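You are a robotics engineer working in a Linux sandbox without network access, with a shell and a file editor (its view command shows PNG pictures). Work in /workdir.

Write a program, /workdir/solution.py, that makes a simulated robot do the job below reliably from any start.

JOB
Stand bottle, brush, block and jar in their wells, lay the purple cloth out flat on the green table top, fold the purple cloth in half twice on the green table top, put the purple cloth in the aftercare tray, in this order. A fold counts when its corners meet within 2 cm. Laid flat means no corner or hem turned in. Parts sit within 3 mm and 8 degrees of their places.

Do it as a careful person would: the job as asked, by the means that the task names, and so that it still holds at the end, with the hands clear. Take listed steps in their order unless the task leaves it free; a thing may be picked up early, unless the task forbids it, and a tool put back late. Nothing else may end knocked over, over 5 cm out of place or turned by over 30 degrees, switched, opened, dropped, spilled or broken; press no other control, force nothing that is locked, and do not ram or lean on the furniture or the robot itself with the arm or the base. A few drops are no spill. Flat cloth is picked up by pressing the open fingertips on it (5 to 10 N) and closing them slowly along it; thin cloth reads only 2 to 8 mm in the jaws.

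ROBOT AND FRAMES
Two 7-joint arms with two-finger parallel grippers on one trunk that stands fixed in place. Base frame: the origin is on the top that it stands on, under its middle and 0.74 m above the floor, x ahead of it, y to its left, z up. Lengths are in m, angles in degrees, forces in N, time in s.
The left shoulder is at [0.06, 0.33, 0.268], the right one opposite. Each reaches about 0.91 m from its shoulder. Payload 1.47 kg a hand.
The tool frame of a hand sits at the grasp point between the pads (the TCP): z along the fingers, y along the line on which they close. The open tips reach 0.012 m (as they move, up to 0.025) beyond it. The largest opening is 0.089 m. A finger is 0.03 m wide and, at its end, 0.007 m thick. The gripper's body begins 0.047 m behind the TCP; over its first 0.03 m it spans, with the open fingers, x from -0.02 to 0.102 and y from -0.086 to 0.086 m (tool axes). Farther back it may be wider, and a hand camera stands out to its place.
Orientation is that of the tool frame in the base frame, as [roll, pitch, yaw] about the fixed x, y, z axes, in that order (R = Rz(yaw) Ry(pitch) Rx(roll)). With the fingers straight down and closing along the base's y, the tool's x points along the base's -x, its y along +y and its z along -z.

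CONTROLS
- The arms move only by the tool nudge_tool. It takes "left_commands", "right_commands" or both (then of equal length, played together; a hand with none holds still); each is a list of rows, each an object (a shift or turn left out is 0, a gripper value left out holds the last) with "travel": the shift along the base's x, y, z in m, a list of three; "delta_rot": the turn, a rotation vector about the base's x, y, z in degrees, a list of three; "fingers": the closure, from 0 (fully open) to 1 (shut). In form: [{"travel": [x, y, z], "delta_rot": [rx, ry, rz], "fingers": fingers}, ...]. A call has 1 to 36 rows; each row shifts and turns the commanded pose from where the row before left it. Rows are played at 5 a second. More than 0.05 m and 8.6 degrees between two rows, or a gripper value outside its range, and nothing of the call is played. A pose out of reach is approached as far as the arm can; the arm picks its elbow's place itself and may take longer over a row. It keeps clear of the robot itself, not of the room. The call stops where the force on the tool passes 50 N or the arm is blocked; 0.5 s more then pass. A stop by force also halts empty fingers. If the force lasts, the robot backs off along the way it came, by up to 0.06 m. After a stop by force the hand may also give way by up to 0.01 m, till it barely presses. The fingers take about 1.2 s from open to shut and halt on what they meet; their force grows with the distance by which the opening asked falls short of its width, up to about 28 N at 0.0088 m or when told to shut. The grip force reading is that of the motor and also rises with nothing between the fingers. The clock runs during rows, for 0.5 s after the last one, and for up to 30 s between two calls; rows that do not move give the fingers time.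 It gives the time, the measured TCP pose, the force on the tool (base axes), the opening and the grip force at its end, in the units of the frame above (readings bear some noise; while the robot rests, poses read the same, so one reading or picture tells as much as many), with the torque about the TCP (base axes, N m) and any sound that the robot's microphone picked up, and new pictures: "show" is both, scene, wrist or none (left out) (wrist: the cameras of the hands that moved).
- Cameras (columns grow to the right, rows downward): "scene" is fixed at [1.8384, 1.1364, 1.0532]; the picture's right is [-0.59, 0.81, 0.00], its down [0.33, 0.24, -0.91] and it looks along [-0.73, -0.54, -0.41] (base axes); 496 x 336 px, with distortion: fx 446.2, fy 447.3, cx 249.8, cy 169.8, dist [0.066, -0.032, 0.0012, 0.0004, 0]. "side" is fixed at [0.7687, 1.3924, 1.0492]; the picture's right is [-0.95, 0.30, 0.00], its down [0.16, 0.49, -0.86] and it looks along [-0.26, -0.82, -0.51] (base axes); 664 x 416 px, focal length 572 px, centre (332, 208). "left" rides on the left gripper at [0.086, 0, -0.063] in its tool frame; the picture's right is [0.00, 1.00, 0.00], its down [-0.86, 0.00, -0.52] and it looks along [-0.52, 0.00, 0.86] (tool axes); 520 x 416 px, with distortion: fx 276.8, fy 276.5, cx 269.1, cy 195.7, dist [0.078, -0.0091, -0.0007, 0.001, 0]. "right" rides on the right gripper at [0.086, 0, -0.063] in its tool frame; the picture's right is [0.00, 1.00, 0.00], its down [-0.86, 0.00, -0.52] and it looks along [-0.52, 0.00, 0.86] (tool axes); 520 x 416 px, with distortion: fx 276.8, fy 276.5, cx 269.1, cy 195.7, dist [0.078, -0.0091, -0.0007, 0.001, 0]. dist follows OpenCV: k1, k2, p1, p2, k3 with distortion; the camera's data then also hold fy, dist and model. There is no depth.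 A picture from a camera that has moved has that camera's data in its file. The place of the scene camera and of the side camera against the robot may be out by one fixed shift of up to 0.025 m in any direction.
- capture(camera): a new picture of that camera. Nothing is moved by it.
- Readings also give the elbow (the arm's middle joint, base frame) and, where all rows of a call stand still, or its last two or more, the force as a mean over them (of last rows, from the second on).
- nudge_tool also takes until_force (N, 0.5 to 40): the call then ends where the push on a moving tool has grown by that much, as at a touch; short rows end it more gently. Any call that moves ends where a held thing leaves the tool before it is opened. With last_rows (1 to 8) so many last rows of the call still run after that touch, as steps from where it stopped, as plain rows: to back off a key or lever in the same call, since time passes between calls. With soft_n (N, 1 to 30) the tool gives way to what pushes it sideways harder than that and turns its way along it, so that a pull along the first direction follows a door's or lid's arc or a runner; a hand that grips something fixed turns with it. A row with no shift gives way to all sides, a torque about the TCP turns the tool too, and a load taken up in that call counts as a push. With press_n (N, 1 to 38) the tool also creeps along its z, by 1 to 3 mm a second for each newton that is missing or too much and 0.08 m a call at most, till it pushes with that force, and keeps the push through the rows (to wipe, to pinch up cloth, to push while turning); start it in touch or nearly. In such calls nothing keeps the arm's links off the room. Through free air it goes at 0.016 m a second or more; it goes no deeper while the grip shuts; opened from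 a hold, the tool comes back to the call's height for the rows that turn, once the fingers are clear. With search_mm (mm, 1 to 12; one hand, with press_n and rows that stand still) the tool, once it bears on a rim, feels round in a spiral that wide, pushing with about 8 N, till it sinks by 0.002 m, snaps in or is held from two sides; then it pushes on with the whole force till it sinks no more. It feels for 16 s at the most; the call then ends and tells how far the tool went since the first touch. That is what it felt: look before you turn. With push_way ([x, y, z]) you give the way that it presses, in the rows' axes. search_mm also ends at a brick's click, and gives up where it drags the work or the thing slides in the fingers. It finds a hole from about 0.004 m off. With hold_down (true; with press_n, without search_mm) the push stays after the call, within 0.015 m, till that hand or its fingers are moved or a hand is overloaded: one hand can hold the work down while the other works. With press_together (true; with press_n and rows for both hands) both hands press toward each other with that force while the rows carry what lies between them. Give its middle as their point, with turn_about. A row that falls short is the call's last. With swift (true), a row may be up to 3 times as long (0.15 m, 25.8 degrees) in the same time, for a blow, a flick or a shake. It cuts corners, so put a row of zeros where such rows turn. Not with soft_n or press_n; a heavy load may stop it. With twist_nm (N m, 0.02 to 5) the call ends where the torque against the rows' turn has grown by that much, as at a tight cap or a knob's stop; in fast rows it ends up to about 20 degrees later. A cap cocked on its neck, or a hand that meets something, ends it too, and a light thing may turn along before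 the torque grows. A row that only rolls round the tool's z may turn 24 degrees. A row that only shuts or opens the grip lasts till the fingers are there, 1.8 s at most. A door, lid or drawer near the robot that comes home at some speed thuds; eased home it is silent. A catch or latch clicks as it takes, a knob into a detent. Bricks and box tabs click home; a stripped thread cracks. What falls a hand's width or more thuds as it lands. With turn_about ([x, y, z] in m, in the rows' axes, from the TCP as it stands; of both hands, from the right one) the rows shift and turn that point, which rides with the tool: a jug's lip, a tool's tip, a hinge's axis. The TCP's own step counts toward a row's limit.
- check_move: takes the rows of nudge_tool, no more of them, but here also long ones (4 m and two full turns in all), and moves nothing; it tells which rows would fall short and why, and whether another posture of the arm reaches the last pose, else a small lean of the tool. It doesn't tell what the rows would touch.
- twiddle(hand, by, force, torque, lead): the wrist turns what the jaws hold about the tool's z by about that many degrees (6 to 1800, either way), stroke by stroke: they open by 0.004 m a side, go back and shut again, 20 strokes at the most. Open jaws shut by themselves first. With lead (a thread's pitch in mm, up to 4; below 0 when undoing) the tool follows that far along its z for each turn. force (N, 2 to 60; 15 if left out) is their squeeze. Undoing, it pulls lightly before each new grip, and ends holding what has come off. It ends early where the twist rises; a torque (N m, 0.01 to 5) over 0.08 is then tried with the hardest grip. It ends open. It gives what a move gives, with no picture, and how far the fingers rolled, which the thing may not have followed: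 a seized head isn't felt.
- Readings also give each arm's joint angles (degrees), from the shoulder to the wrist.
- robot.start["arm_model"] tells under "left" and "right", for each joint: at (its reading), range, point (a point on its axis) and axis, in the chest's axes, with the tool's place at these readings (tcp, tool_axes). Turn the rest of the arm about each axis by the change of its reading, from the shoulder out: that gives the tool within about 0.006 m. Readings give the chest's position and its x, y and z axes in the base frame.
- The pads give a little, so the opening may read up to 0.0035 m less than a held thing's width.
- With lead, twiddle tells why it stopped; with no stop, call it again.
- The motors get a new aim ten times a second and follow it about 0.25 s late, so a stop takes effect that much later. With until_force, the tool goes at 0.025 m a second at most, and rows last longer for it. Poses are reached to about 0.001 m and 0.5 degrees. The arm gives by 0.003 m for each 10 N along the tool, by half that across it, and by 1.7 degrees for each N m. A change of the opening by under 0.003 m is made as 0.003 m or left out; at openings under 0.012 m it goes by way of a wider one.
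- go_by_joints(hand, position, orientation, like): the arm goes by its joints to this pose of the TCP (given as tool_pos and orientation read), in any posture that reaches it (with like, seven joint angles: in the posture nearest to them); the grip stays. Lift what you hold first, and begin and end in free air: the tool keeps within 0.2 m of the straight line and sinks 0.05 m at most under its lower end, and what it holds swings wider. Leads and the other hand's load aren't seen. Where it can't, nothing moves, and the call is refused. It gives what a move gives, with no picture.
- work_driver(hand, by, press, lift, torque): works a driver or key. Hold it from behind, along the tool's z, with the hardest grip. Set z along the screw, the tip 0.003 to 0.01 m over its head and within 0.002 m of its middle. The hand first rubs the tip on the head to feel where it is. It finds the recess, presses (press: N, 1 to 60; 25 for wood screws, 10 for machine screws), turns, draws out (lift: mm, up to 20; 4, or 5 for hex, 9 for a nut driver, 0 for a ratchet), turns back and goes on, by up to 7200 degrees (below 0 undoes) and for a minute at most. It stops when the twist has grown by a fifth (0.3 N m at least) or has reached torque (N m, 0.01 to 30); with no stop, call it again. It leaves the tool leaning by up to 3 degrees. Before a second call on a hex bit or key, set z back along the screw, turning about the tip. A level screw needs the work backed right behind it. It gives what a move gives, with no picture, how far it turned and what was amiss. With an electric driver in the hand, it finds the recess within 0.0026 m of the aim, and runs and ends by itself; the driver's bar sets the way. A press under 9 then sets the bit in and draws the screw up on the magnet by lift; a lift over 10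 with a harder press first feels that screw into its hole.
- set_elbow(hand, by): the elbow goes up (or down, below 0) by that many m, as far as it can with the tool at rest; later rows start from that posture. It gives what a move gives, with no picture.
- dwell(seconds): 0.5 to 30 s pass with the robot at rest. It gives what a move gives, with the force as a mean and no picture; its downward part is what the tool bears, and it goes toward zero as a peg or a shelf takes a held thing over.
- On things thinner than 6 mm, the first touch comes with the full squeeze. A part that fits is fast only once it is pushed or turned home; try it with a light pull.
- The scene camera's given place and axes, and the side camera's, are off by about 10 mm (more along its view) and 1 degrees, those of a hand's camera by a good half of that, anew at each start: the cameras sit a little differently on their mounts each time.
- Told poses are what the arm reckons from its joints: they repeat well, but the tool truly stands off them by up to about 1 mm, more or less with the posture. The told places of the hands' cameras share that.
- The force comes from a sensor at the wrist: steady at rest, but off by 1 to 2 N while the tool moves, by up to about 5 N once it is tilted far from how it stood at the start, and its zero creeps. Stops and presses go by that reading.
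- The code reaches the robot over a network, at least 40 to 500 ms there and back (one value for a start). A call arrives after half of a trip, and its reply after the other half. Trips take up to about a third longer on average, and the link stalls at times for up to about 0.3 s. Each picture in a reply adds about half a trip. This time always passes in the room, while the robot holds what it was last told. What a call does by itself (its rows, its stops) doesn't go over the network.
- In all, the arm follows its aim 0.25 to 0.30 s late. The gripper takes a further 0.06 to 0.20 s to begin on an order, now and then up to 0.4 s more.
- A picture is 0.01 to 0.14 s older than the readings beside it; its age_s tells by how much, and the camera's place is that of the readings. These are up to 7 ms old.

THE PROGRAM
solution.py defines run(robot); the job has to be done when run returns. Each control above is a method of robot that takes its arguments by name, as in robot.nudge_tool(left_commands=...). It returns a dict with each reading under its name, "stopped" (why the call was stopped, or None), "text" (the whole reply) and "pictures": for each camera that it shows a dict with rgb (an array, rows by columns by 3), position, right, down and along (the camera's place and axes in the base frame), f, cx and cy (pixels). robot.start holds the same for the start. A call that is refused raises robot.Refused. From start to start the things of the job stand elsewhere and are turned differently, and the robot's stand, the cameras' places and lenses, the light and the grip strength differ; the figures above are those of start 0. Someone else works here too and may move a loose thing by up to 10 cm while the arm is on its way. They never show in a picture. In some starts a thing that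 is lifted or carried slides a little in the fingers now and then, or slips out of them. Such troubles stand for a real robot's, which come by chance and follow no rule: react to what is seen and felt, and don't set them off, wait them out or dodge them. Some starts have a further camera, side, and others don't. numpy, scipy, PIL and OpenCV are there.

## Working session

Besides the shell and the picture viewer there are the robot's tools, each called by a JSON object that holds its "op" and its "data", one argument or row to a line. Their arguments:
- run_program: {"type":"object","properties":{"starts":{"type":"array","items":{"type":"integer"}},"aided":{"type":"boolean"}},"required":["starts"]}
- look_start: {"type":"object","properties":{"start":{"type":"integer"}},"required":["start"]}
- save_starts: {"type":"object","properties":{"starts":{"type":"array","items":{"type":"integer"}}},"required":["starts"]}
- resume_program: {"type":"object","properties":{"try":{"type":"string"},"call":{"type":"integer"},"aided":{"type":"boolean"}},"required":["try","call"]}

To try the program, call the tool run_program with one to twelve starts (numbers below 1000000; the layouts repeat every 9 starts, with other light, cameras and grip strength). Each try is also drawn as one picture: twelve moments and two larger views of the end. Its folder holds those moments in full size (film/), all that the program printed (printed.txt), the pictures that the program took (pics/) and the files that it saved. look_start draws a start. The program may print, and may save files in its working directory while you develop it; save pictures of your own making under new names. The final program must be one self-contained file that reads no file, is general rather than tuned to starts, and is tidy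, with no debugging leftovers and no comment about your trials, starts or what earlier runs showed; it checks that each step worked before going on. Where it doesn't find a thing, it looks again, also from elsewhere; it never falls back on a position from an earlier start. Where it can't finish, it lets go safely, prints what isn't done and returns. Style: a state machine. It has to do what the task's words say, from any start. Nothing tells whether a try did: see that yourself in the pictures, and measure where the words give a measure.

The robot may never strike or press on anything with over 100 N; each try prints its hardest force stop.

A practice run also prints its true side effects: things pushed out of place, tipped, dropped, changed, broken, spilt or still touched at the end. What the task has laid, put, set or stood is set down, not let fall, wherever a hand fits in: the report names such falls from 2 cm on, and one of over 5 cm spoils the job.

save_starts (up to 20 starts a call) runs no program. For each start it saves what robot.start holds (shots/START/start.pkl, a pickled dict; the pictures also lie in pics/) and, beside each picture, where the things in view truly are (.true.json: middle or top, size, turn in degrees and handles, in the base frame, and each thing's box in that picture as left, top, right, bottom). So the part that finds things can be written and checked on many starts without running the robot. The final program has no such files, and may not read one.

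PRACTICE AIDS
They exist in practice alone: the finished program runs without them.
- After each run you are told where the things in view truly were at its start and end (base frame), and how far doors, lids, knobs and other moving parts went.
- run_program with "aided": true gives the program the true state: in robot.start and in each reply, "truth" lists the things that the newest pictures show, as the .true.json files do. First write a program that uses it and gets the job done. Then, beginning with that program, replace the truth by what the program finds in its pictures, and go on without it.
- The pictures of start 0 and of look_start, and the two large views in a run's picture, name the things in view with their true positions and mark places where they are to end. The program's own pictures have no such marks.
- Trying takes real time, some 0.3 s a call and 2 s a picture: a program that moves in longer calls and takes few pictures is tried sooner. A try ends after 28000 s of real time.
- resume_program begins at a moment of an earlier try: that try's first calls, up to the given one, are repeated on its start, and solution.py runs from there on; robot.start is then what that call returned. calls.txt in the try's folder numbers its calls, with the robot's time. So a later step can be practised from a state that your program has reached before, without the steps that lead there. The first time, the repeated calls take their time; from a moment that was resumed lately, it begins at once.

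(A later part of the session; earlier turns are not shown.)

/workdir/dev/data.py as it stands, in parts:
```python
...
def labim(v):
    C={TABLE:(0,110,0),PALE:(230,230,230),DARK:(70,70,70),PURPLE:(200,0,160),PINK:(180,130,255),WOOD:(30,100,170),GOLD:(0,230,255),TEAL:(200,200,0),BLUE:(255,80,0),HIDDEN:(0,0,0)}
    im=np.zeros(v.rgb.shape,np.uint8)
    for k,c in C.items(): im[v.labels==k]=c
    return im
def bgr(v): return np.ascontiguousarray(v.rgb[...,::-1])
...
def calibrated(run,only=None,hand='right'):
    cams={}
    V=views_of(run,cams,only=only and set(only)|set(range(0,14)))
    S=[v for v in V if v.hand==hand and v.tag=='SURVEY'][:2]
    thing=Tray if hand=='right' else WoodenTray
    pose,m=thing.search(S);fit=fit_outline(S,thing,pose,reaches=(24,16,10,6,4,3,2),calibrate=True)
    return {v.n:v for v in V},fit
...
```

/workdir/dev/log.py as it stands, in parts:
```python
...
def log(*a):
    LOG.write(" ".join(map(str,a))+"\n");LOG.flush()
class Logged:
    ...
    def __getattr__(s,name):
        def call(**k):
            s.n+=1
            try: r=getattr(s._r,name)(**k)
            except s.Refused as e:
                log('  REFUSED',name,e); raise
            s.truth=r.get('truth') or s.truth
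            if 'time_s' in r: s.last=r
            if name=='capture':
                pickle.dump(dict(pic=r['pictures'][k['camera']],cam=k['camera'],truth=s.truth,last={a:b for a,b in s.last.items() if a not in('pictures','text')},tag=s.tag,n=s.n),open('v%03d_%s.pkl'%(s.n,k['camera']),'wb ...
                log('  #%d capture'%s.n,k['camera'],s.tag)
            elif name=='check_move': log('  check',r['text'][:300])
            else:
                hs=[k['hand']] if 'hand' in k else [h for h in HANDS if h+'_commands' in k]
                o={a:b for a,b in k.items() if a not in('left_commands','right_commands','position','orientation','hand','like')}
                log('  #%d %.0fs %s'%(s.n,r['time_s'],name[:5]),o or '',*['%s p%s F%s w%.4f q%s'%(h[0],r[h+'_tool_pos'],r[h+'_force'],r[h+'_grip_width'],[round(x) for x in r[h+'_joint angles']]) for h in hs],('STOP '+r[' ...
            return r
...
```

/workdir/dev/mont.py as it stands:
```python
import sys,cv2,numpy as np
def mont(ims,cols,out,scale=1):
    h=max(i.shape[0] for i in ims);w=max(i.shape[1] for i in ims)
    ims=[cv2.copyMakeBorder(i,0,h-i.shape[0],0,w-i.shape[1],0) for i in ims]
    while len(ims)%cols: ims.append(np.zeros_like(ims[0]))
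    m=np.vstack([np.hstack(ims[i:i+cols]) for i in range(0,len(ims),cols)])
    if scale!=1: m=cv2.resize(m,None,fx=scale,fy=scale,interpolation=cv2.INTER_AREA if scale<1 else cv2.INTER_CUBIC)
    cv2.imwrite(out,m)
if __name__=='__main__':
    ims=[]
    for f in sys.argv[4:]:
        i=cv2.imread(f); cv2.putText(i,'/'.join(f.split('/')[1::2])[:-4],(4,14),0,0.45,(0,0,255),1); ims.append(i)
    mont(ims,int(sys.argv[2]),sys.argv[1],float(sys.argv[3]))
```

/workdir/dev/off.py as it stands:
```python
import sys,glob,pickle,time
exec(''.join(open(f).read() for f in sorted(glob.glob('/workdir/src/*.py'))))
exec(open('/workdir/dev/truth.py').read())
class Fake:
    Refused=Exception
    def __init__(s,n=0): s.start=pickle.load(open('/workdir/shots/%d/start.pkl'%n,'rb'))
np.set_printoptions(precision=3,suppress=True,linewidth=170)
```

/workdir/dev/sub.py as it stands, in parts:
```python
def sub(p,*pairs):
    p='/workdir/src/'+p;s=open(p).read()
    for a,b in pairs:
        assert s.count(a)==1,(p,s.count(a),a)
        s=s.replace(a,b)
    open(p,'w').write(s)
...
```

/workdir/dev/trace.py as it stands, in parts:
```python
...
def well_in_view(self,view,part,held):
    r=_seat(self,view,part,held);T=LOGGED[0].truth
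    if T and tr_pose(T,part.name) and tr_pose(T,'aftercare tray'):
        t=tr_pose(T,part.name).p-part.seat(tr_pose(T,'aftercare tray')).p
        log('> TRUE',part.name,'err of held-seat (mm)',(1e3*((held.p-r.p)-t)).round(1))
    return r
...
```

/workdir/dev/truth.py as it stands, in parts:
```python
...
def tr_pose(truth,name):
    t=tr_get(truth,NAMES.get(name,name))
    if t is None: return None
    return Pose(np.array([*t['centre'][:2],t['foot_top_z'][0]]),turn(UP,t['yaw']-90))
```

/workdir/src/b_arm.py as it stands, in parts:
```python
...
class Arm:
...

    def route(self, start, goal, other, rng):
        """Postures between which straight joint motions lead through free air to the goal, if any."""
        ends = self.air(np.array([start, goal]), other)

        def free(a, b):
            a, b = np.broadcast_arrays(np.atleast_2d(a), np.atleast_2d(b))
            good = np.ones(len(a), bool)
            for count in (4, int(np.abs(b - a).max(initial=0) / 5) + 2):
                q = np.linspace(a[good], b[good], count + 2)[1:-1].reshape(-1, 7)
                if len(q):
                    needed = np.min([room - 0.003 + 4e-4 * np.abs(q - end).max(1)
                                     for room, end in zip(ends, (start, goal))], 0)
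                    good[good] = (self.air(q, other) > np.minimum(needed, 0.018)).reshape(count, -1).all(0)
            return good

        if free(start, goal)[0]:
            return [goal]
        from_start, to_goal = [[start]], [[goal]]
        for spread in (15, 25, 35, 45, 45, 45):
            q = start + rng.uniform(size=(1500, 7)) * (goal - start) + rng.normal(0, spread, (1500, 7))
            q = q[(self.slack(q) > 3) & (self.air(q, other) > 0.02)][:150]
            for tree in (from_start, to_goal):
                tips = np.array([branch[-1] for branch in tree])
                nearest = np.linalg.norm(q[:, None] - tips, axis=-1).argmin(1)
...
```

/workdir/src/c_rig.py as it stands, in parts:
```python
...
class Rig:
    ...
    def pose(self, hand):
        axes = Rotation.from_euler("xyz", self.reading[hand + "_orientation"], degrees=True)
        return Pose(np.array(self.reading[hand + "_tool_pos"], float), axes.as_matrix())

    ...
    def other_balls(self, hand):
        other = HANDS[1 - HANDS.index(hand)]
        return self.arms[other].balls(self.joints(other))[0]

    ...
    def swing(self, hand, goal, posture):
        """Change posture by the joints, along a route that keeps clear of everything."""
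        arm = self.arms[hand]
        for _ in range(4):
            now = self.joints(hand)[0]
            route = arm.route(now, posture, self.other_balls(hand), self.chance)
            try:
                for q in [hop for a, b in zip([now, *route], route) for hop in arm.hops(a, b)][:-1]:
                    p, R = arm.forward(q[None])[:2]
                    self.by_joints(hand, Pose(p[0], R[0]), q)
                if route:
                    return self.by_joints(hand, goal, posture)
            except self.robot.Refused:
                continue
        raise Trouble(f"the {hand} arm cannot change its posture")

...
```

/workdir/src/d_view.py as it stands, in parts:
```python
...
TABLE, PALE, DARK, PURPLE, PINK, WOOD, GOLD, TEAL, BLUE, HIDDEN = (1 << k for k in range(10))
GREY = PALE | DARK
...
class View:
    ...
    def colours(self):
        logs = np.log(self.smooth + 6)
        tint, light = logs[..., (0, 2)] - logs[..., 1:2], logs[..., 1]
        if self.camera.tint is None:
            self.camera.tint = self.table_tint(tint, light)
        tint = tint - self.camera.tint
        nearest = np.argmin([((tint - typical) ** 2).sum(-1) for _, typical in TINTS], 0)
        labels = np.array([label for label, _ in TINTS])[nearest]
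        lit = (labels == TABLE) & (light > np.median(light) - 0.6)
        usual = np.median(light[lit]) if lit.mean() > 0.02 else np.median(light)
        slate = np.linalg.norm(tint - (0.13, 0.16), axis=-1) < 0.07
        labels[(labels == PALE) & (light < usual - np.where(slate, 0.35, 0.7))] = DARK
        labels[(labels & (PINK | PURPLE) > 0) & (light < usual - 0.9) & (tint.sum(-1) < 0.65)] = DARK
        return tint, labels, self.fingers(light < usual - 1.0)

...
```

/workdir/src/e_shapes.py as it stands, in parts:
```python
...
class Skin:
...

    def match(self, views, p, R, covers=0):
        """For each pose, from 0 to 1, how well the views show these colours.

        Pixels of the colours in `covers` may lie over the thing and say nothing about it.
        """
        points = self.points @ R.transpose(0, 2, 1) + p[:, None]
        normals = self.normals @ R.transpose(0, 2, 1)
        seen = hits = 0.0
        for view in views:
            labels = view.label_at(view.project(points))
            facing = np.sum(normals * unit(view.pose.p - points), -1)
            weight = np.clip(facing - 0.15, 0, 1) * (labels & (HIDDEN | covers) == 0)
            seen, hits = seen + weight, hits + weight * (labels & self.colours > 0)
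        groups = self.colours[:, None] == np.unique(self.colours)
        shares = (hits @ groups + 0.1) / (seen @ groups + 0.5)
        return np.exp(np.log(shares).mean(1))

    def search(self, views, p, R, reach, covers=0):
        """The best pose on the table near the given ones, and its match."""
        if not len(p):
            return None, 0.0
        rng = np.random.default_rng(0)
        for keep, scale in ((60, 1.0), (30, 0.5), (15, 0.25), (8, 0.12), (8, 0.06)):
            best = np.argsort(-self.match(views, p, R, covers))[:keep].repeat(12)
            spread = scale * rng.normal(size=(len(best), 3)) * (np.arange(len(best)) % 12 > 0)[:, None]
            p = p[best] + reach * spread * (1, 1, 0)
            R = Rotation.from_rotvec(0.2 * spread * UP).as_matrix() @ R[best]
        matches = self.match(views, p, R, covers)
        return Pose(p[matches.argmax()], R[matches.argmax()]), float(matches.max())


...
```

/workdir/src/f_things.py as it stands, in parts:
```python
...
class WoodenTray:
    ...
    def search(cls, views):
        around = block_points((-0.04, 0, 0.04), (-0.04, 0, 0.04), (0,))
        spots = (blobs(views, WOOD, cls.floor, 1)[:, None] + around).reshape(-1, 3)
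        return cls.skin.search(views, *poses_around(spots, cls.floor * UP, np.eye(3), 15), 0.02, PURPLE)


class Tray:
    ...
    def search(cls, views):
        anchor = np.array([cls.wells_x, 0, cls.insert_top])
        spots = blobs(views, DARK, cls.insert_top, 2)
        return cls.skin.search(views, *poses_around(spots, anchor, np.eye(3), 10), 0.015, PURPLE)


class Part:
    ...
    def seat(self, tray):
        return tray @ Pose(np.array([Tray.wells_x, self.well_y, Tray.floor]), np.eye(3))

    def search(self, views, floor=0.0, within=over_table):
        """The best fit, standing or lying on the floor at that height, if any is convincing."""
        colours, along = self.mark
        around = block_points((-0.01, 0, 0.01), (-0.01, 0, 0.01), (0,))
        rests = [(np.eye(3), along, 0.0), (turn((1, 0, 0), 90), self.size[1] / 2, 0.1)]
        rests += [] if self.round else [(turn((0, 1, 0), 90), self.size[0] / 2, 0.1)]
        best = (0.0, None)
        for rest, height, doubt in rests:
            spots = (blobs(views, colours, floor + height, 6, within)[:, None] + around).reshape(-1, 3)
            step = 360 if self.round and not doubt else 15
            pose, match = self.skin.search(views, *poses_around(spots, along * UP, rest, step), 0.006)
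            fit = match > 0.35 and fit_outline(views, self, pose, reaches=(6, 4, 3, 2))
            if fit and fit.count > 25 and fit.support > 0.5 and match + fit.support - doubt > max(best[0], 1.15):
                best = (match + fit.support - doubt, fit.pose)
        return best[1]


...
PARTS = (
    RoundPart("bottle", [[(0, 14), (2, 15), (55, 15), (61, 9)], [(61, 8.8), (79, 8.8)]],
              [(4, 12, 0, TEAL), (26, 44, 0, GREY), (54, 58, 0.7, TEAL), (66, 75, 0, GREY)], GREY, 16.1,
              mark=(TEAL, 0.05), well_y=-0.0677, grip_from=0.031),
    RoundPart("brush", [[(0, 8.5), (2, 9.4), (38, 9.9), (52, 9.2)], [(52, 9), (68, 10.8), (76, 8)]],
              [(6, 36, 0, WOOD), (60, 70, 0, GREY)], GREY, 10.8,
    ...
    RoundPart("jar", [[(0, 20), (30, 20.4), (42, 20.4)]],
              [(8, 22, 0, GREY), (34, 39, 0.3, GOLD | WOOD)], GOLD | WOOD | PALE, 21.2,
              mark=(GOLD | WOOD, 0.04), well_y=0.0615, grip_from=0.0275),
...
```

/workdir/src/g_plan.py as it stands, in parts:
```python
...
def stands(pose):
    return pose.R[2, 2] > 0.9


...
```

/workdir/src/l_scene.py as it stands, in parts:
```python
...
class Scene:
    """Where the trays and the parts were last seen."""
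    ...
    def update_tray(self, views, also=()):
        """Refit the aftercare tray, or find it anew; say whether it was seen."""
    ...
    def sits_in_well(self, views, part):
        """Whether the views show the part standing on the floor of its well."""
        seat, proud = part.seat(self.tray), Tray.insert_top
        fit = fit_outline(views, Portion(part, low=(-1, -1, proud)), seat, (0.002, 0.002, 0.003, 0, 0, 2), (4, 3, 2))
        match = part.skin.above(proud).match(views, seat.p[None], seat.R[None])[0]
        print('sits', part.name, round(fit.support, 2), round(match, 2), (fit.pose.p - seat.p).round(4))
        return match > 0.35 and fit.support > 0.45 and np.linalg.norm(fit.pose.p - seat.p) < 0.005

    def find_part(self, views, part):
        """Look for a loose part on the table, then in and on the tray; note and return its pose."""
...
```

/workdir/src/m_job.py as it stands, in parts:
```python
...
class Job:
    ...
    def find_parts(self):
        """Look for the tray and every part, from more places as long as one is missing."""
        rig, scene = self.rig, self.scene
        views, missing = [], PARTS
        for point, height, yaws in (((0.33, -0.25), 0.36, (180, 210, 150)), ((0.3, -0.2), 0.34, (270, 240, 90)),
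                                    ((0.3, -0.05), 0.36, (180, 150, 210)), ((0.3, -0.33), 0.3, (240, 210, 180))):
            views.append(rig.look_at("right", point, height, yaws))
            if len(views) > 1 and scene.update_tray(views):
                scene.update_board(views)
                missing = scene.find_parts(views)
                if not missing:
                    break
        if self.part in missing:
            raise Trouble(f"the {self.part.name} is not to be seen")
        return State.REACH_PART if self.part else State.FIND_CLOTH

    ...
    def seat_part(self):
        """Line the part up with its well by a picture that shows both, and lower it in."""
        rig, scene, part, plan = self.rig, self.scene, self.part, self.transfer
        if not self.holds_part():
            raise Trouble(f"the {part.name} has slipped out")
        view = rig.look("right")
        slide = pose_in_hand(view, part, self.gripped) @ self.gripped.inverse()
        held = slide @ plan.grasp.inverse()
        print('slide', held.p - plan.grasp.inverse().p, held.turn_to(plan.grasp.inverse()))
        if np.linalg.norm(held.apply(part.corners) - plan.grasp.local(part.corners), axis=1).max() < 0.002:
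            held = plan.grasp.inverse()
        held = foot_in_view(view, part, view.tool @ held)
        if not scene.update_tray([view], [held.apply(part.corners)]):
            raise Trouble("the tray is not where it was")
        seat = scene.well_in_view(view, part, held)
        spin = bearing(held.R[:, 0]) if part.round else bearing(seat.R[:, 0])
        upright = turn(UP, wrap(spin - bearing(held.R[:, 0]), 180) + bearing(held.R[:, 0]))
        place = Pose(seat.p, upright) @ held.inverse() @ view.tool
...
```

```bash
cd /workdir && for r in runs/053_*; do echo == $r $(grep -c go_by $r/log.txt) swings; grep -E "TRUE|^> [A-Z_]+:|REFUSED|search_mm|STATE FIND_P|^> slide" $r/log.txt | sed -e 's/err of held-seat (mm)//' -e 's/.*search_mm.*/SEARCH/' -e 's/STATE //' | tr '\n' ' ' | sed 's/> slide/\n slide/g' | cut -c1-230; echo; done
```

```text
== runs/053_start11 31 swings

 slide [0.0016 0.     0.0011] [-0.0004 -0.8899 -0.0014] > TRUE bottle  [ 0.3 -1.4 -1.9] 
 slide [-0.0021  0.      0.0016] [-0.      3.4993 -0.    ] > TRUE brush  [ 0.4  0.6 -0.5] 
 slide [ 0.0008 -0.0001 -0.0006] [ 0.     -0.1357  0.    ] > TRUE block  [-0.  -0.   0.7] FIND_PARTS 141.9 n 67 
 slide [ 0.0004  0.0001 -0.0001] [ 0.    -1.257  0.   ] > TRUE jar  [-0.7 -0.1  0.2] FIND_PARTS 186.5 n 89   REFUSED go_by_joints it found no way there; nothing moved   REFUSED go_by_joints it found no way there; nothing moved   R

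== runs/053_start12 29 swings

 slide [ 0.0001 -0.0001 -0.0004] [0.     0.63   0.0022] > TRUE bottle  [ 1.  -0.7 -0.1] SEARCH 
 slide [0.     0.     0.0001] [0.0005 0.6148 0.002 ] > TRUE brush  [-0.4  1.3 -0.5] SEARCH 
 slide [ 0.002   0.0001 -0.0008] [-0.     -0.9237 -0.0032] > TRUE block  [-0.2  0.7  1. ] FIND_PARTS 150.0 n 66 > REACH_PART: the block is not where it was FIND_PARTS 194.0 n 89 
 slide [ 0.0006 -0.     -0.0005] [ 0.     -0.133   0.0002] > TRUE jar  [-0.3 -0.2 -0.6] FIND_PARTS 240.0 n 116 

== runs/053_start14 19 swings

 slide [-0.0003  0.      0.0002] [0.     0.0829 0.    ] > TRUE bottle  [ 0.5 -0.8  0.5] 
 slide [-0.0007  0.      0.0004] [-0.0016  0.899  -0.0058] > TRUE brush  [-0.3  0.1  0.4] SEARCH 
 slide [ 0.0004 -0.     -0.0002] [ 0.     -0.1059  0.0002] > TRUE block  [ 0.8 -1.   0.3] FIND_PARTS 124.3 n 67 
 slide [ 0.0003  0.     -0.0001] [ 0.     -0.1252  0.0002] > TRUE jar  [ 0.3 -0.4  0.8] FIND_PARTS 164.3 n 90 

== runs/053_start15 20 swings

 slide [-0.0004  0.0001  0.0011] [-0.0007  0.7557 -0.0024] > TRUE bottle  [0.7 0.2 0.7] SEARCH 
 slide [-0.0009  0.0001  0.0011] [-0.0007  1.6062 -0.0026] > TRUE brush  [0.1 1.8 0.3] SEARCH 
 slide [ 0.0011  0.0001 -0.0006] [ 0.0001 -0.236   0.0004] > TRUE block  [ 0.3 -2.  -2.1] SEARCH 
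 slide [ 0.0007  0.     -0.0004] [ 0.     -0.6317  0.0011] > TRUE jar  [-0.5 -1.1  0.1] FIND_PARTS 227.3 n 83 > REACH_PART: the block is not where it was FIND_PARTS 248.9 n 95 > REACH_PART: the block is not where it was FIND_PARTS

== runs/053_start16 21 swings

 slide [-0.0003  0.0001  0.0006] [-0.0001 -0.0948 -0.0005] > TRUE bottle  [0.2 0.2 0.7] SEARCH 
 slide [ 0.0002  0.0001 -0.0003] [0.0003 0.3022 0.001 ] > TRUE brush  [ 0.2  1.1 -0.4] 
 slide [ 0.0015 -0.0001 -0.001 ] [-0.0002 -0.3609  0.0006] > TRUE block  [0.5 0.7 0.9] FIND_PARTS 150.2 n 64 > REACH_PART: the jar is not where it was FIND_PARTS 178.9 n 77 > GRIP_PART: the fingers did not close on the jar FIND_PA
 slide [ 0.0002 -0.0001 -0.0004] [-0.      2.0045 -0.0035] > TRUE jar  [-0.3  0.3  0.7] FIND_PARTS 251.7 n 113 

== runs/053_start17 10 swings

 slide [ 0.     -0.     -0.0001] [ 0.     -0.6984  0.    ] > TRUE bottle  [-0.2  0.   0.3] 
 slide [-0.0011  0.0001  0.002 ] [-0.0017  1.241  -0.006 ] > TRUE brush  [-1.1 -0.4 -1.1] 
 slide [ 0.0008 -0.0001 -0.0007] [0.0003 0.2027 0.001 ] > TRUE block  [ 0.2 -0.3 -0.1] 
 slide [-0.0021 -0.      0.0043] [-0.     -0.7943 -0.0028] > TRUE jar  [ 0.3 -0.1 -0.8] SEARCH FIND_PARTS 174.4 n 76 
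```

```bash
cd /workdir && for r in runs/053_start1[2456]; do echo == $r; grep -E "sits block|STATE (CHECK|FIND_P)|capture right (CHECK|FIND|REACH)|^> [A-Z_]+:" $r/log.txt | sed -n '/CHECK/,$p' | tail -n +7 | sed -e 's/capture right//' -e 's/STATE.*//' | tr '\n' ' ' | cut -c1-900; echo; done; grep -B1 -A1 REFUSED runs/053_start11/log.txt | cut -c1-170
```

```text
== runs/053_start12
   #66  CHECK_PART > sits block 0.8 0.87 [0.0006 0.0023 0.005 ]    #70  FIND_PARTS   #72  FIND_PARTS > sits block 0.6 0.92 [ 0.0006 -0.0007  0.0032]   #76  FIND_PARTS > sits block 0.6 0.92 [ 0.0005 -0.0008  0.0031]   #81  FIND_PARTS > sits block 0.61 0.93 [0.0016 0.0007 0.005 ]   #87  REACH_PART > REACH_PART: the block is not where it was    #94  FIND_PARTS   #96  FIND_PARTS > sits block 0.6 0.92 [ 0.0002 -0.001   0.0026]   #100  REACH_PART   #104  REACH_PART    #116  CHECK_PART    #120  FIND_PARTS   #122  FIND_PARTS > sits block 0.57 0.92 [ 0.0011 -0.0004  0.0042] 

== runs/053_start14
   #67  CHECK_PART > sits block 0.77 0.87 [0.     0.0022 0.0047]    #73  FIND_PARTS   #75  FIND_PARTS > sits block 0.74 0.93 [ 0.0005 -0.001   0.001 ]   #78  REACH_PART    #90  CHECK_PART    #95  FIND_PARTS   #97  FIND_PARTS > sits block 0.77 0.92 [ 0.0008 -0.0004  0.0024] 

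== runs/053_start15
   #64  CHECK_PART > sits block 0.85 0.89 [0.0009 0.0015 0.0022]   #71  REACH_PART    #83  CHECK_PART    #88  FIND_PARTS   #90  FIND_PARTS > sits block 0.63 0.93 [0.0018 0.0012 0.0062]   #93  REACH_PART > REACH_PART: the block is not where it was    #98  FIND_PARTS   #100  FIND_PARTS > sits block 0.59 0.93 [0.0015 0.0009 0.0059]   #103  REACH_PART > REACH_PART: the block is not where it was    #108  FIND_PARTS   #110  FIND_PARTS > sits block 0.55 0.93 [0.0012 0.0003 0.0047] 

== runs/053_start16
   #64  CHECK_PART > sits block 0.84 0.8 [-0.001   0.0027  0.008 ]    #70  FIND_PARTS   #72  FIND_PARTS > sits block 0.66 0.93 [ 0.0004 -0.0001  0.0039]   #75  REACH_PART > REACH_PART: the jar is not where it was    #81  FIND_PARTS   #83  FIND_PARTS > sits block 0.71 0.93 [0.0006 0.0005 0.0044]   #87  REACH_PART   #89  REACH_PART > GRIP_PART: the fingers did not close on the jar    #96  FIND_PARTS   #98  FIND_PARTS > sits block 0.77 0.93 [-0.0002 -0.0018  0.001 ]   #101  REACH_PART    #113  CHECK_PART    #117  FIND_PARTS   #119  FIND_PARTS > sits block 0.54 0.93 [ 0.0002 -0.001   0.0035] 

STATE REACH_PART 199.4 n 96
  REFUSED go_by_joints it found no way there; nothing moved
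  REFUSED go_by_joints it found no way there; nothing moved
  REFUSED go_by_joints it found no way there; nothing moved
  REFUSED go_by_joints it found no way there; nothing moved
> REACH_PART: the right arm cannot change its posture
--
STATE REACH_PART 220.4 n 108
  REFUSED go_by_joints it found no way there; nothing moved
  REFUSED go_by_joints it found no way there; nothing moved
  REFUSED go_by_joints it found no way there; nothing moved
  REFUSED go_by_joints it found no way there; nothing moved
> REACH_PART: the right arm cannot change its posture
--
STATE REACH_PART 231.9 n 116
  REFUSED go_by_joints it found no way there; nothing moved
  REFUSED go_by_joints it found no way there; nothing moved
  REFUSED go_by_joints it found no way there; nothing moved
  REFUSED go_by_joints it found no way there; nothing moved
> REACH_PART: the right arm cannot change its posture
```

```bash
cd /workdir && cat > tmp/a.py <<'E'
exec(open('/workdir/dev/data.py').read())
import builtins
V,fit=calibrated('053_start16',(70,72,75,81,83,87,89))
sc=Scene();sc.tray=tr_pose(V[72].truth,'aftercare tray');sc.board=calibrated('053_start16',(1,),'left')[1].pose
sc.update_tray([V[70],V[72]])
for S in ((70,72),(81,83)):
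    print=lambda *a:0;m=sc.find_parts([V[n] for n in S]);print=builtins.print
    print([p.name for p in m],[(p.name,q.p.round(3).tolist(),stands(q)) for p,q in sc.loose.items()])
jar=PARTS[3]
for n in (75,87,89):
    p=sc.find_part([V[n]],jar);print(n,p and (p.p,stands(p)))
ims=[V[n] for n in (70,72,75,89)]
cv2.imwrite('/workdir/tmp/o.png',np.vstack([np.hstack([bgr(v) for v in ims]),np.hstack([labim(v) for v in ims])]))
E
python3 tmp/a.py
```

```text
['jar'] []
[] [('jar', [0.54, -0.107, 0.02], np.False_)]
75 None
87 (array([ 0.493, -0.117,  0.   ]), np.True_)
89 (array([ 0.493, -0.117,  0.   ]), np.True_)
```

View /workdir/tmp/o.png

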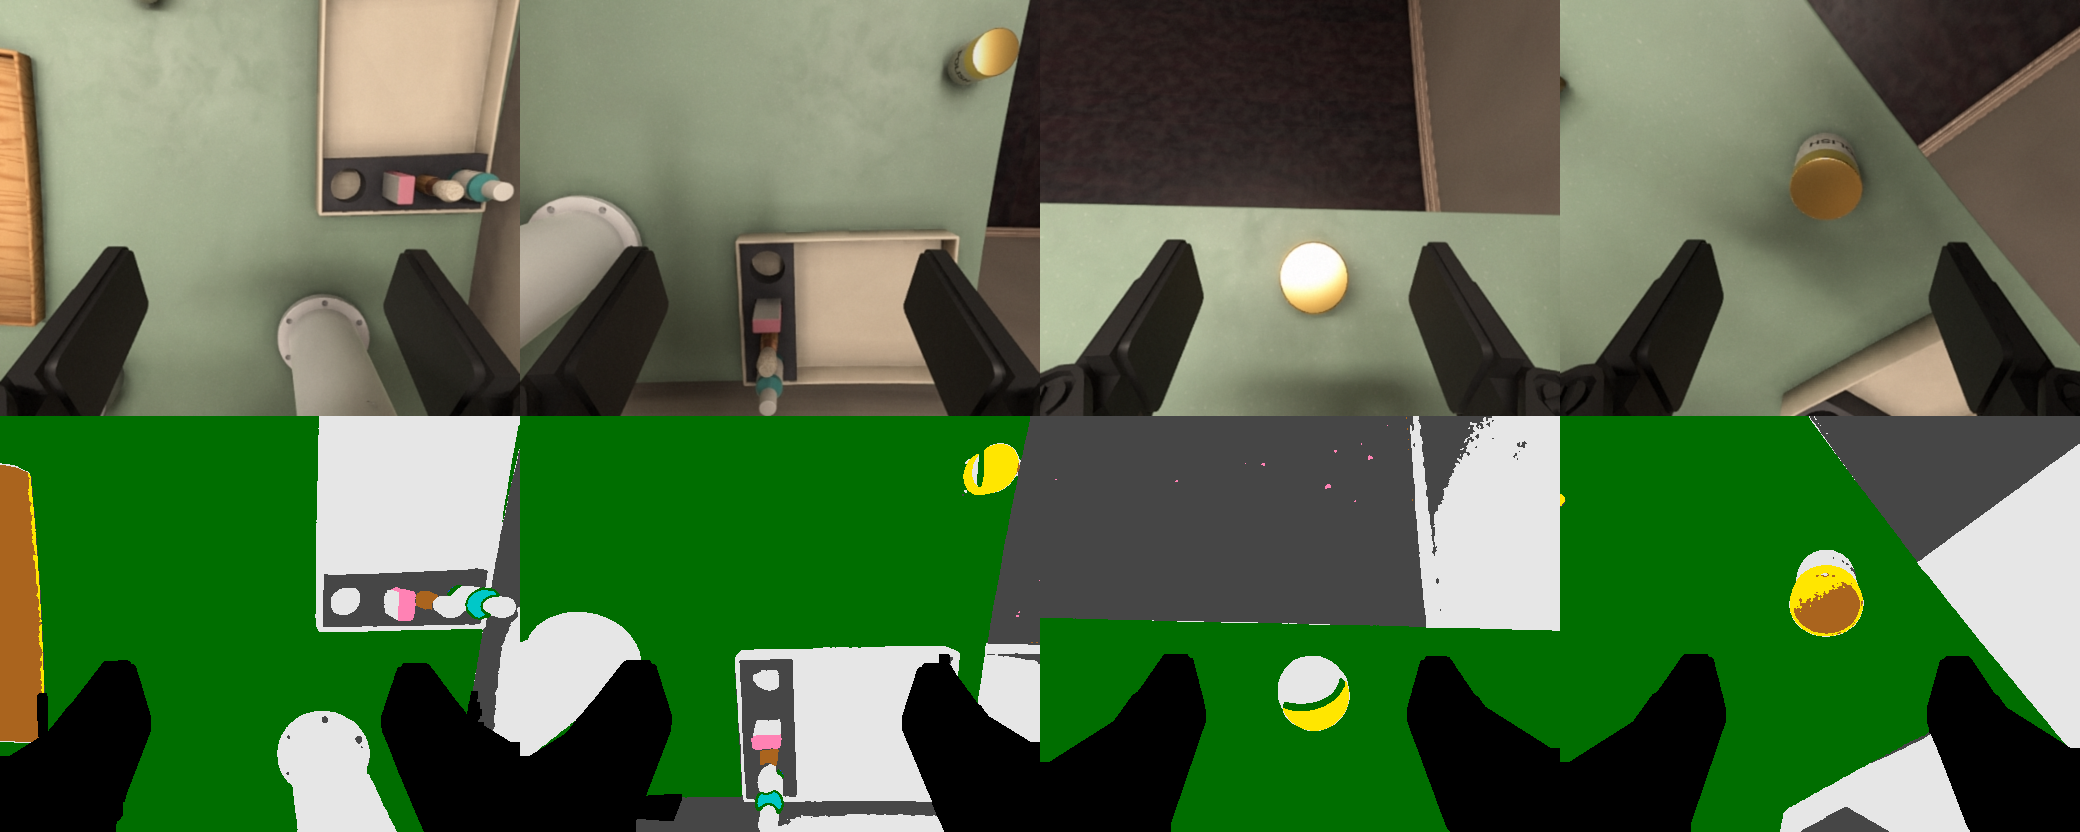

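```bash
cd /workdir && grep -A7 -E "#88 " runs/053_start16/log.txt | cut -c1-190; grep -E "#(99|10[0-6]) " runs/053_start16/log.txt | cut -c1-160; grep -E "#9[1-6] " -A1 runs/053_start11/log.txt | cut -c1-160
```

```text
  #88 202s nudge  r p[0.4936, -0.1176, 0.1167] F[-0.5, 0.3, 0.5] w0.0794 q[-116, -58, 110, 87, -124, -75, 120]  
  #89 capture right REACH_PART
STATE GRIP_PART 201.6 n 89
  #90 204s nudge  r p[0.4937, -0.1176, 0.1166] F[-0.5, 0.3, 0.4] w0.0567 q[-116, -58, 110, 86, -124, -75, 120]  
  #91 208s nudge {'until_force': 6} r p[0.4937, -0.1173, 0.0515] F[-0.5, 0.0, 0.5] w0.0567 q[-118, -62, 114, 90, -120, -69, 117]  
  #92 211s nudge  r p[0.4937, -0.1173, 0.0515] F[-0.5, 0.1, 0.5] w0.0287 q[-118, -62, 114, 90, -120, -69, 117]  
> GRIP_PART: the fingers did not close on the jar
  #93 212s nudge  r p[0.4937, -0.1173, 0.0515] F[-0.5, 0.0, 0.5] w0.0409 q[-118, -62, 114, 90, -120, -69, 117]  
  #99 226s go_by  r p[0.402, -0.1086, 0.1697] F[-0.3, 0.1, 0.5] w0.0889 q[-94, -49, 96, 106, -129, -75, 105]  
  #100 228s nudge  r p[0.402, -0.1083, 0.116] F[-0.2, -0.2, 0.7] w0.0794 q[-96, -52, 100, 110, -124, -70, 102]  
  #101 capture right REACH_PART
  #102 230s nudge  r p[0.4028, -0.1074, 0.1161] F[-0.2, -0.2, 0.6] w0.0567 q[-96, -52, 100, 110, -124, -70, 102]  
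  #103 234s nudge {'until_force': 6} r p[0.4026, -0.1075, 0.051] F[-0.2, -0.3, 0.5] w0.0567 q[-99, -56, 108, 113, -118, -63, 98]  
  #104 237s nudge  r p[0.4026, -0.1074, 0.0512] F[-0.2, -0.4, 0.8] w0.0409 q[-99, -56, 108, 113, -118, -63, 98]  
  #105 capture right GRIP_PART
  #106 239s nudge  r p[0.4014, -0.1081, 0.0915] F[-0.1, 0.1, -0.1] w0.0409 q[-97, -53, 103, 112, -122, -67, 101]  
  #91 191s go_by  r p[0.3496, -0.3351, 0.2354] F[-0.3, 0.1, 0.0] w0.0492 q[-70, -46, 40, 144, -135, -58, 94]  
  #92 194s go_by  r p[0.2789, -0.2498, 0.2705] F[0.2, -0.1, -0.5] w0.0492 q[-49, -56, 33, 144, -143, -70, 148]  
  #93 195s nudge  r p[0.279, -0.2501, 0.2704] F[0.0, -0.1, -0.3] w0.0888 q[-49, -56, 33, 144, -143, -70, 148]  
  #94 capture right FIND_PARTS
  #95 199s nudge  r p[0.3001, -0.2517, 0.2495] F[-0.1, 0.0, 0.0] w0.0888 q[-25, -16, 17, 133, -153, -68, 69]  
  #96 capture right FIND_PARTS
> sits bottle 0.95 0.77 [0.0002 0.0011 0.0004]
```

```bash
cd /workdir && cat > tmp/e.py <<'E'
exec(open('/workdir/dev/sub.py').read())
sub('l_scene.py',('''        return match > 0.35 and fit.support > 0.45 and np.linalg.norm(fit.pose.p - seat.p) < 0.005
''','''        return match > 0.45 and fit.support > 0.4 and (np.abs(fit.pose.p - seat.p) < (0.005, 0.005, 0.011)).all()
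'''),('match(views, seat.p[None], seat.R[None])[0]','match(views, seat.p[None], seat.R[None])[0]'))
sub('e_shapes.py',('''    def match(self, views, p, R, covers=0):''','''    def match(self, views, p, R, covers=0, unseen=0.2):'''),
('''lie over the thing and say nothing about it.
''','''lie over the thing and say nothing about it;
        a colour none of whose points is in sight counts as `unseen`.
'''),('(hits @ groups + 0.1)','(hits @ groups + 0.5 * unseen)'),
('def search(self, views, p, R, reach, covers=0):','def search(self, views, p, R, reach, **how):'),
('-self.match(views, p, R, covers))','-self.match(views, p, R, **how))'),('matches = self.match(views, p, R, covers)','matches = self.match(views, p, R, **how)'))
sub('f_things.py',('0.02, PURPLE)','0.02, covers=PURPLE)'),('0.015, PURPLE)','0.015, covers=PURPLE)'),('rest, step), 0.006)','rest, step), 0.006, unseen=0.45)'),
('[(8, 22, 0, GREY), (34','[(8, 22, 0, GREY | TABLE), (34'))
sub('d_view.py',('''        lit = (labels == TABLE)''','''        labels[(labels == TABLE) & (self.smooth[..., 0] > 246)] = PALE
        lit = (labels == TABLE)'''))
sub('m_job.py',('''(((0.33, -0.25), 0.36, (180, 210, 150)), ((0.3, -0.2), 0.34, (270, 240, 90)),
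                                    ((0.3, -0.05), 0.36, (180, 150, 210)), ((0.3, -0.33), 0.3, (240, 210, 180))):''','''(((0.36, -0.23), 0.4, (180, 210, 150)), ((0.33, -0.23), 0.36, (270, 240, 90)),
                                    ((0.4, -0.08), 0.36, (180, 150, 210)), ((0.25, -0.12), 0.36, (240, 210, 180))):'''),
('.max() < 0.002:','.max() < 0.003:'))
sub('b_arm.py',('def route(self, start, goal, other, rng):','def route(self, start, goal, other, rng, direct=True):'),('        if free(start, goal)[0]:','        if direct and free(start, goal)[0]:'))
sub('c_rig.py',('for _ in range(4):\n            now','for attempt in range(5):\n            now'),('self.other_balls(hand), self.chance)','self.other_balls(hand), self.chance, attempt == 0)'))
s=open('/workdir/dev/log.py').read().replace("log('  REFUSED',name,e)","log('  REFUSED',name,e,{a:np.round(b,3).tolist() for a,b in k.items() if a in('position','like')})");open('/workdir/dev/log.py','w').write(s)
E
python3 tmp/e.py; cat dev/clothlib.py dev/t_c5.py dev/t_c7.py
```

```text
def cl(robot):
    t=tr_get(robot.truth,'purple cloth')
    return np.array(t['own_corners'])
def show(robot,rig,tag,*hands):
    robot.tag=tag
    for h in hands:
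        if h in HANDS: rig.look(h)
        else: robot.capture(camera=h)
    t=tr_get(robot.truth,'purple cloth')
    log('CLOTH',tag,{k:v for k,v in t.items() if k not in('name','corners','box')} if t else None)
def tip_pose(p,h,yaw,tilt=0,w=0.0):
    R=hand_axes(yaw,tilt)
    return Pose(at_height(p,h)-R[:,2]*tip_reach(w)+UP*0.015*abs(np.sin(np.radians(tilt))),R)
def pinch(rig,hand,inward,w=0.03,f=7,steps=8):
    f0=rig.force(hand)
    rig.move({hand:[rig.aim[hand].raised(-0.06)]},0.025,until_force=5)
    for _ in range(8):
        rig.play({hand:[{}]*3},press_n=f)
        if (rig.force(hand)-f0)[2]>0.65*f: break
    rows=[{'fingers':closure(x),'travel':(inward*w/2/steps).tolist()} for x in np.linspace(w,0,steps+1)[1:]]
    rig.play({hand:rows+[{}]},press_n=f)
def overview(robot,rig,tag,pt=(0.36,-0.13),h=0.36):
    rig.travel('left',Pose(np.array([0.42,0.2,0.2]),hand_axes(180)),opening=0.088)
    rig.travel('right',camera_over(pt,h,180,15),opening=0.088)
    show(robot,rig,tag,'right')
def tension(rig,axis):
    r=rig.reading
    return (np.array(r['right_mean force'])-np.array(r['left_mean force']))@axis/2
def pinch2(rig,inward,w=0.02,f=7,steps=6,share=0.5):
    """inward: dict hand->unit vector"""
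    for hand in inward:
        f0=rig.force(hand)
        rig.move({hand:[rig.aim[hand].raised(-0.06)]},0.025,until_force=5)
        for _ in range(8):
            rig.play({hand:[{}]*3},press_n=f)
            if (rig.force(hand)-f0)[2]>0.65*f: break
        rows=[{'fingers':closure(x),'travel':(inward[hand]*w*share/steps).tolist()} for x in np.linspace(w,0,steps+1)[1:]]
        rig.play({hand:rows+[{}]},press_n=f)
        rig.move({hand:[rig.aim[hand].raised(0.006)]},0.05)
def release(rig,outward,w=0.02,steps=3,share=0.5):
    rig.play({h:[{'fingers':closure(x),'travel':(o*w*share/steps).tolist()} for x in np.linspace(0,w,steps+1)[1:]]+[{}]*2 for h,o in outward.items()})
def tip(pose,w=0): return pose.p+pose.R[:,2]*tip_reach(w)
def plan_pair(rig,A,B,yawsA,yawsB,way):
    best=None
    for ha,hb in (('left','right'),('right','left')):
        for ya in yawsA:
            for yb in yawsB:
                P={ha:[tip_pose(a,a[2],ya+da,0) for a,b,da,db in way],hb:[tip_pose(b,b[2],yb+db,0) for a,b,da,db in way]}
                q,m=rig.best_pair(P)
                if q is None: continue
                merit=min(m,0.03)-2e-5*sum(np.linalg.norm(q[h]-rig.joints(h)[0]) for h in HANDS)
                if best is None or merit>best[0]: best=(merit,m,q,P,ha,hb)
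    log('pair',best[1],best[2],best[4]);return best[2:]
def spread(rig,outward,w=0.03,steps=5,share=0.5,f=3):
    rig.play({h:[{}]*2+[{'fingers':closure(x),'travel':(o*w*share/steps).tolist()} for x in np.linspace(0,w,steps+1)[1:]]+[{}] for h,o in outward.items()},press_n=f)
def barp(c,b,s,roll=0,yl=180,yr=180):
    out={}
    for h,k,yaw in (('left',-1,yl),('right',1,yr)):
        R=turn(heading(b),-roll)@hand_axes(b+yaw)
        out[h]=Pose(np.array(c,float)+k*s/2*heading(b)-R[:,2]*0.0255,R)
    return out
def bar2(c,b,s,lean,first='left',roll=0):
    out={}
    for h,k,yaw in ((first,-1,0),(HANDS[1-HANDS.index(first)],1,180)):
        R=turn(heading(b),-roll)@hand_axes(b+yaw,-lean)
        out[h]=Pose(np.array(c,float)+k*s/2*heading(b)-R[:,2]*0.0255+UP*0.015*np.sin(np.radians(lean)),R)
    return out
def pinch3(rig,inward,w=0.036,f=7,steps=8,share=0.5):
    f0={h:rig.force(h) for h in inward}
    for hand in inward:
        rig.move({hand:[rig.aim[hand].raised(-0.06)]},0.025,until_force=5)
    for _ in range(8):
        rig.play({h:[{}]*3 for h in inward},press_n=f)
        if all((rig.force(h)-f0[h])[2]>0.65*f for h in inward): break
    rig.play({h:[{'fingers':closure(x),'travel':(inward[h]*w*share/steps).tolist()} for x in np.linspace(w,0,steps+1)[1:]]+[{}] for h in inward},press_n=f)
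    rig.move({h:[rig.aim[h].raised(0.006)] for h in inward},0.05)
def spreadof(robot):
    C=cl(robot);D=np.linalg.norm(C[:,None]-C,axis=-1);return D.max().round(4)
def pinch4(rig,inward,W,f=7,steps=8,share=0.5,end=0):
    f0={h:rig.force(h) for h in inward}
    for hand in inward:
        rig.move({hand:[rig.aim[hand].raised(-0.06)]},0.025,until_force=5)
    for _ in range(8):
        rig.play({h:[{}]*3 for h in inward},press_n=f)
        if all((rig.force(h)-f0[h])[2]>0.65*f for h in inward): break
    rig.play({h:[{'fingers':closure(x),'travel':(inward[h]*W[h]*share/steps).tolist()} for x in np.linspace(W[h],end,steps+1)[1:]]+[{}] for h in inward},press_n=f)
    rig.move({h:[rig.aim[h].raised(0.006+0.0002*f)] for h in inward},0.05)
    log('GRIP',[(rig.opening(h),rig.reading[h+'_grip_force']) for h in inward])
def both_to(rig,P,opening):
    q,m=rig.best_pair(P);log('margin',m)
    if m<0.015: raise Trouble('margin %f'%m)
    for h in ('right','left'): rig.travel(h,P[h][0],opening=opening,posture=q[h])
    rig.move({h:P[h][1:2] for h in HANDS},0.2,rest=1)
def press_close(rig,hands,w,f,steps,end=0):
    f0={h:rig.force(h) for h in hands}
    for hand in hands:
        rig.move({hand:[rig.aim[hand].raised(-0.04)]},0.025,until_force=5)
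    for _ in range(8):
        rig.play({h:[{}]*3 for h in hands},press_n=f,push_way=[0,0,-1])
        if all((rig.force(h)-f0[h])[2]>0.65*f for h in hands): break
    rig.play({h:[{'fingers':closure(x),'travel':[0,0,1e-5]} for x in np.linspace(w,end,steps+1)[1:]]+[{}] for h in hands},press_n=f,push_way=[0,0,-1])
    log('GRIP',[(rig.opening(h),rig.reading[h+'_grip_force']) for h in hands])
def report(robot,tag=''):
    C=cl(robot);log('SPREAD',tag,spreadof(robot),((C-C.mean(0))*1000).round().astype(int).tolist())
def run(robot):
    robot=Logged(robot);rig=Rig(robot)
    show(robot,rig,'start','left')
    C=cl(robot);w=0.032;Y=np.array([0,1.,0]);X=np.array([1.,0,0])
    A=np.array([0.32,0.152+0.006+w/2,0])
    way=[tip_pose(A,0.03,180),tip_pose(A,0.05,180),tip_pose((0.36,0.0),0.06,180),tip_pose((0.37,-0.18),0.04,180),tip_pose((0.38,-0.24),0.004,180)]
    rig.travel('right',Pose(np.array([0.40,-0.45,0.22]),hand_axes(180)),opening=0.088)
    rig.travel('left',way[0],way[1:],opening=w)
    show(robot,rig,'hover','left')
    pinch2(rig,{"left":Y},w,steps=8)
    rig.move({'left':way[1:2]},0.08,rest=2)
    show(robot,rig,'up','left')
    rig.move({'left':way[2:]},0.1,rest=2)
    show(robot,rig,'down','left')
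    spread(rig,{'left':-Y},w)
    rig.move({'left':[rig.aim['left'].raised(0.05)]},0.08)
    show(robot,rig,'open','left')
    overview(robot,rig,'flat')
def run(robot):
    robot=Logged(robot);rig=Rig(robot)
    show(robot,rig,'start','right')
    C=cl(robot);w=0.036;Y=np.array([0,1.,0]);X=np.array([1.,0,0])
    d=unit(at_height(C[1]-C[2],0));o=np.cross(UP,d);a=bearing(d)
    A=at_height(C[2]+0.011*d-(0.004+w/2)*o,0);B=at_height(C[1]-0.011*d-(0.004+w/2)*o,0)
    s=np.linalg.norm(A-B)-0.004
    def bar(x,y,z,b,roll=0):
        c=np.array([x,y,z]);out={}
        for h,k,yaw in (('left',-1,180),('right',1,180)):
            R=turn(heading(b),-roll)@hand_axes(b+yaw)
            out[h]=Pose(c+k*s/2*heading(b)-R[:,2]*0.0255,R)
        return out
    m=(A+B)/2;yc=-0.135
    way=[bar(*m[:2],0.15,a),bar(*m[:2],0.012,a),bar(*(m-0.02*o)[:2],0.05,a),bar(0.37,-0.1,0.2,-20),bar(0.33,yc,0.28,-70,20),bar(0.25,yc,0.28,-90,35),bar(0.16,yc,0.26,-90,42),bar(0.20,yc,0.215,-90,38),bar(0.32,yc,0.12,-90,20),bar(0.42,yc,0.035,-90),bar(0.48,yc,0.015,-90),bar(0.485,yc,0.002,-90)]
    P={h:[p[h] for p in way] for h in HANDS}
    q,m=rig.best_pair(P);log(q,m)
    rig.travel('right',Pose(np.array([0.40,-0.45,0.22]),hand_axes(180)),opening=0.088)
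    for h in ('left','right'):
        rig.travel(h,P[h][1],P[h][2:],opening=w,posture=q[h])
    log(rig.joints('left'),rig.joints('right'))
    show(robot,rig,'hover','left','right')
    pinch2(rig,{'left':-o},w,steps=8)
    pinch2(rig,{'right':-o},w,steps=8)
    rig.move({h:P[h][2:6] for h in HANDS},0.1,rest=2)
    show(robot,rig,'up','left','right')
    log('RES',[(cl(robot)[i]-tip(rig.pose(h))).round(3) for i,h in ((2,'left'),(1,'right'))])
    rig.move({h:P[h][6:7] for h in HANDS},0.1,rest=2)
    show(robot,rig,'mid','scene')
    rig.move({h:P[h][7:] for h in HANDS},0.1,rest=2)
    show(robot,rig,'down','left','right')
    spread(rig,{h:X for h in HANDS},w)
    rig.move({h:[rig.aim[h].raised(0.05)] for h in HANDS},0.08)
    show(robot,rig,'open','left','right')
    overview(robot,rig,'flat')
```

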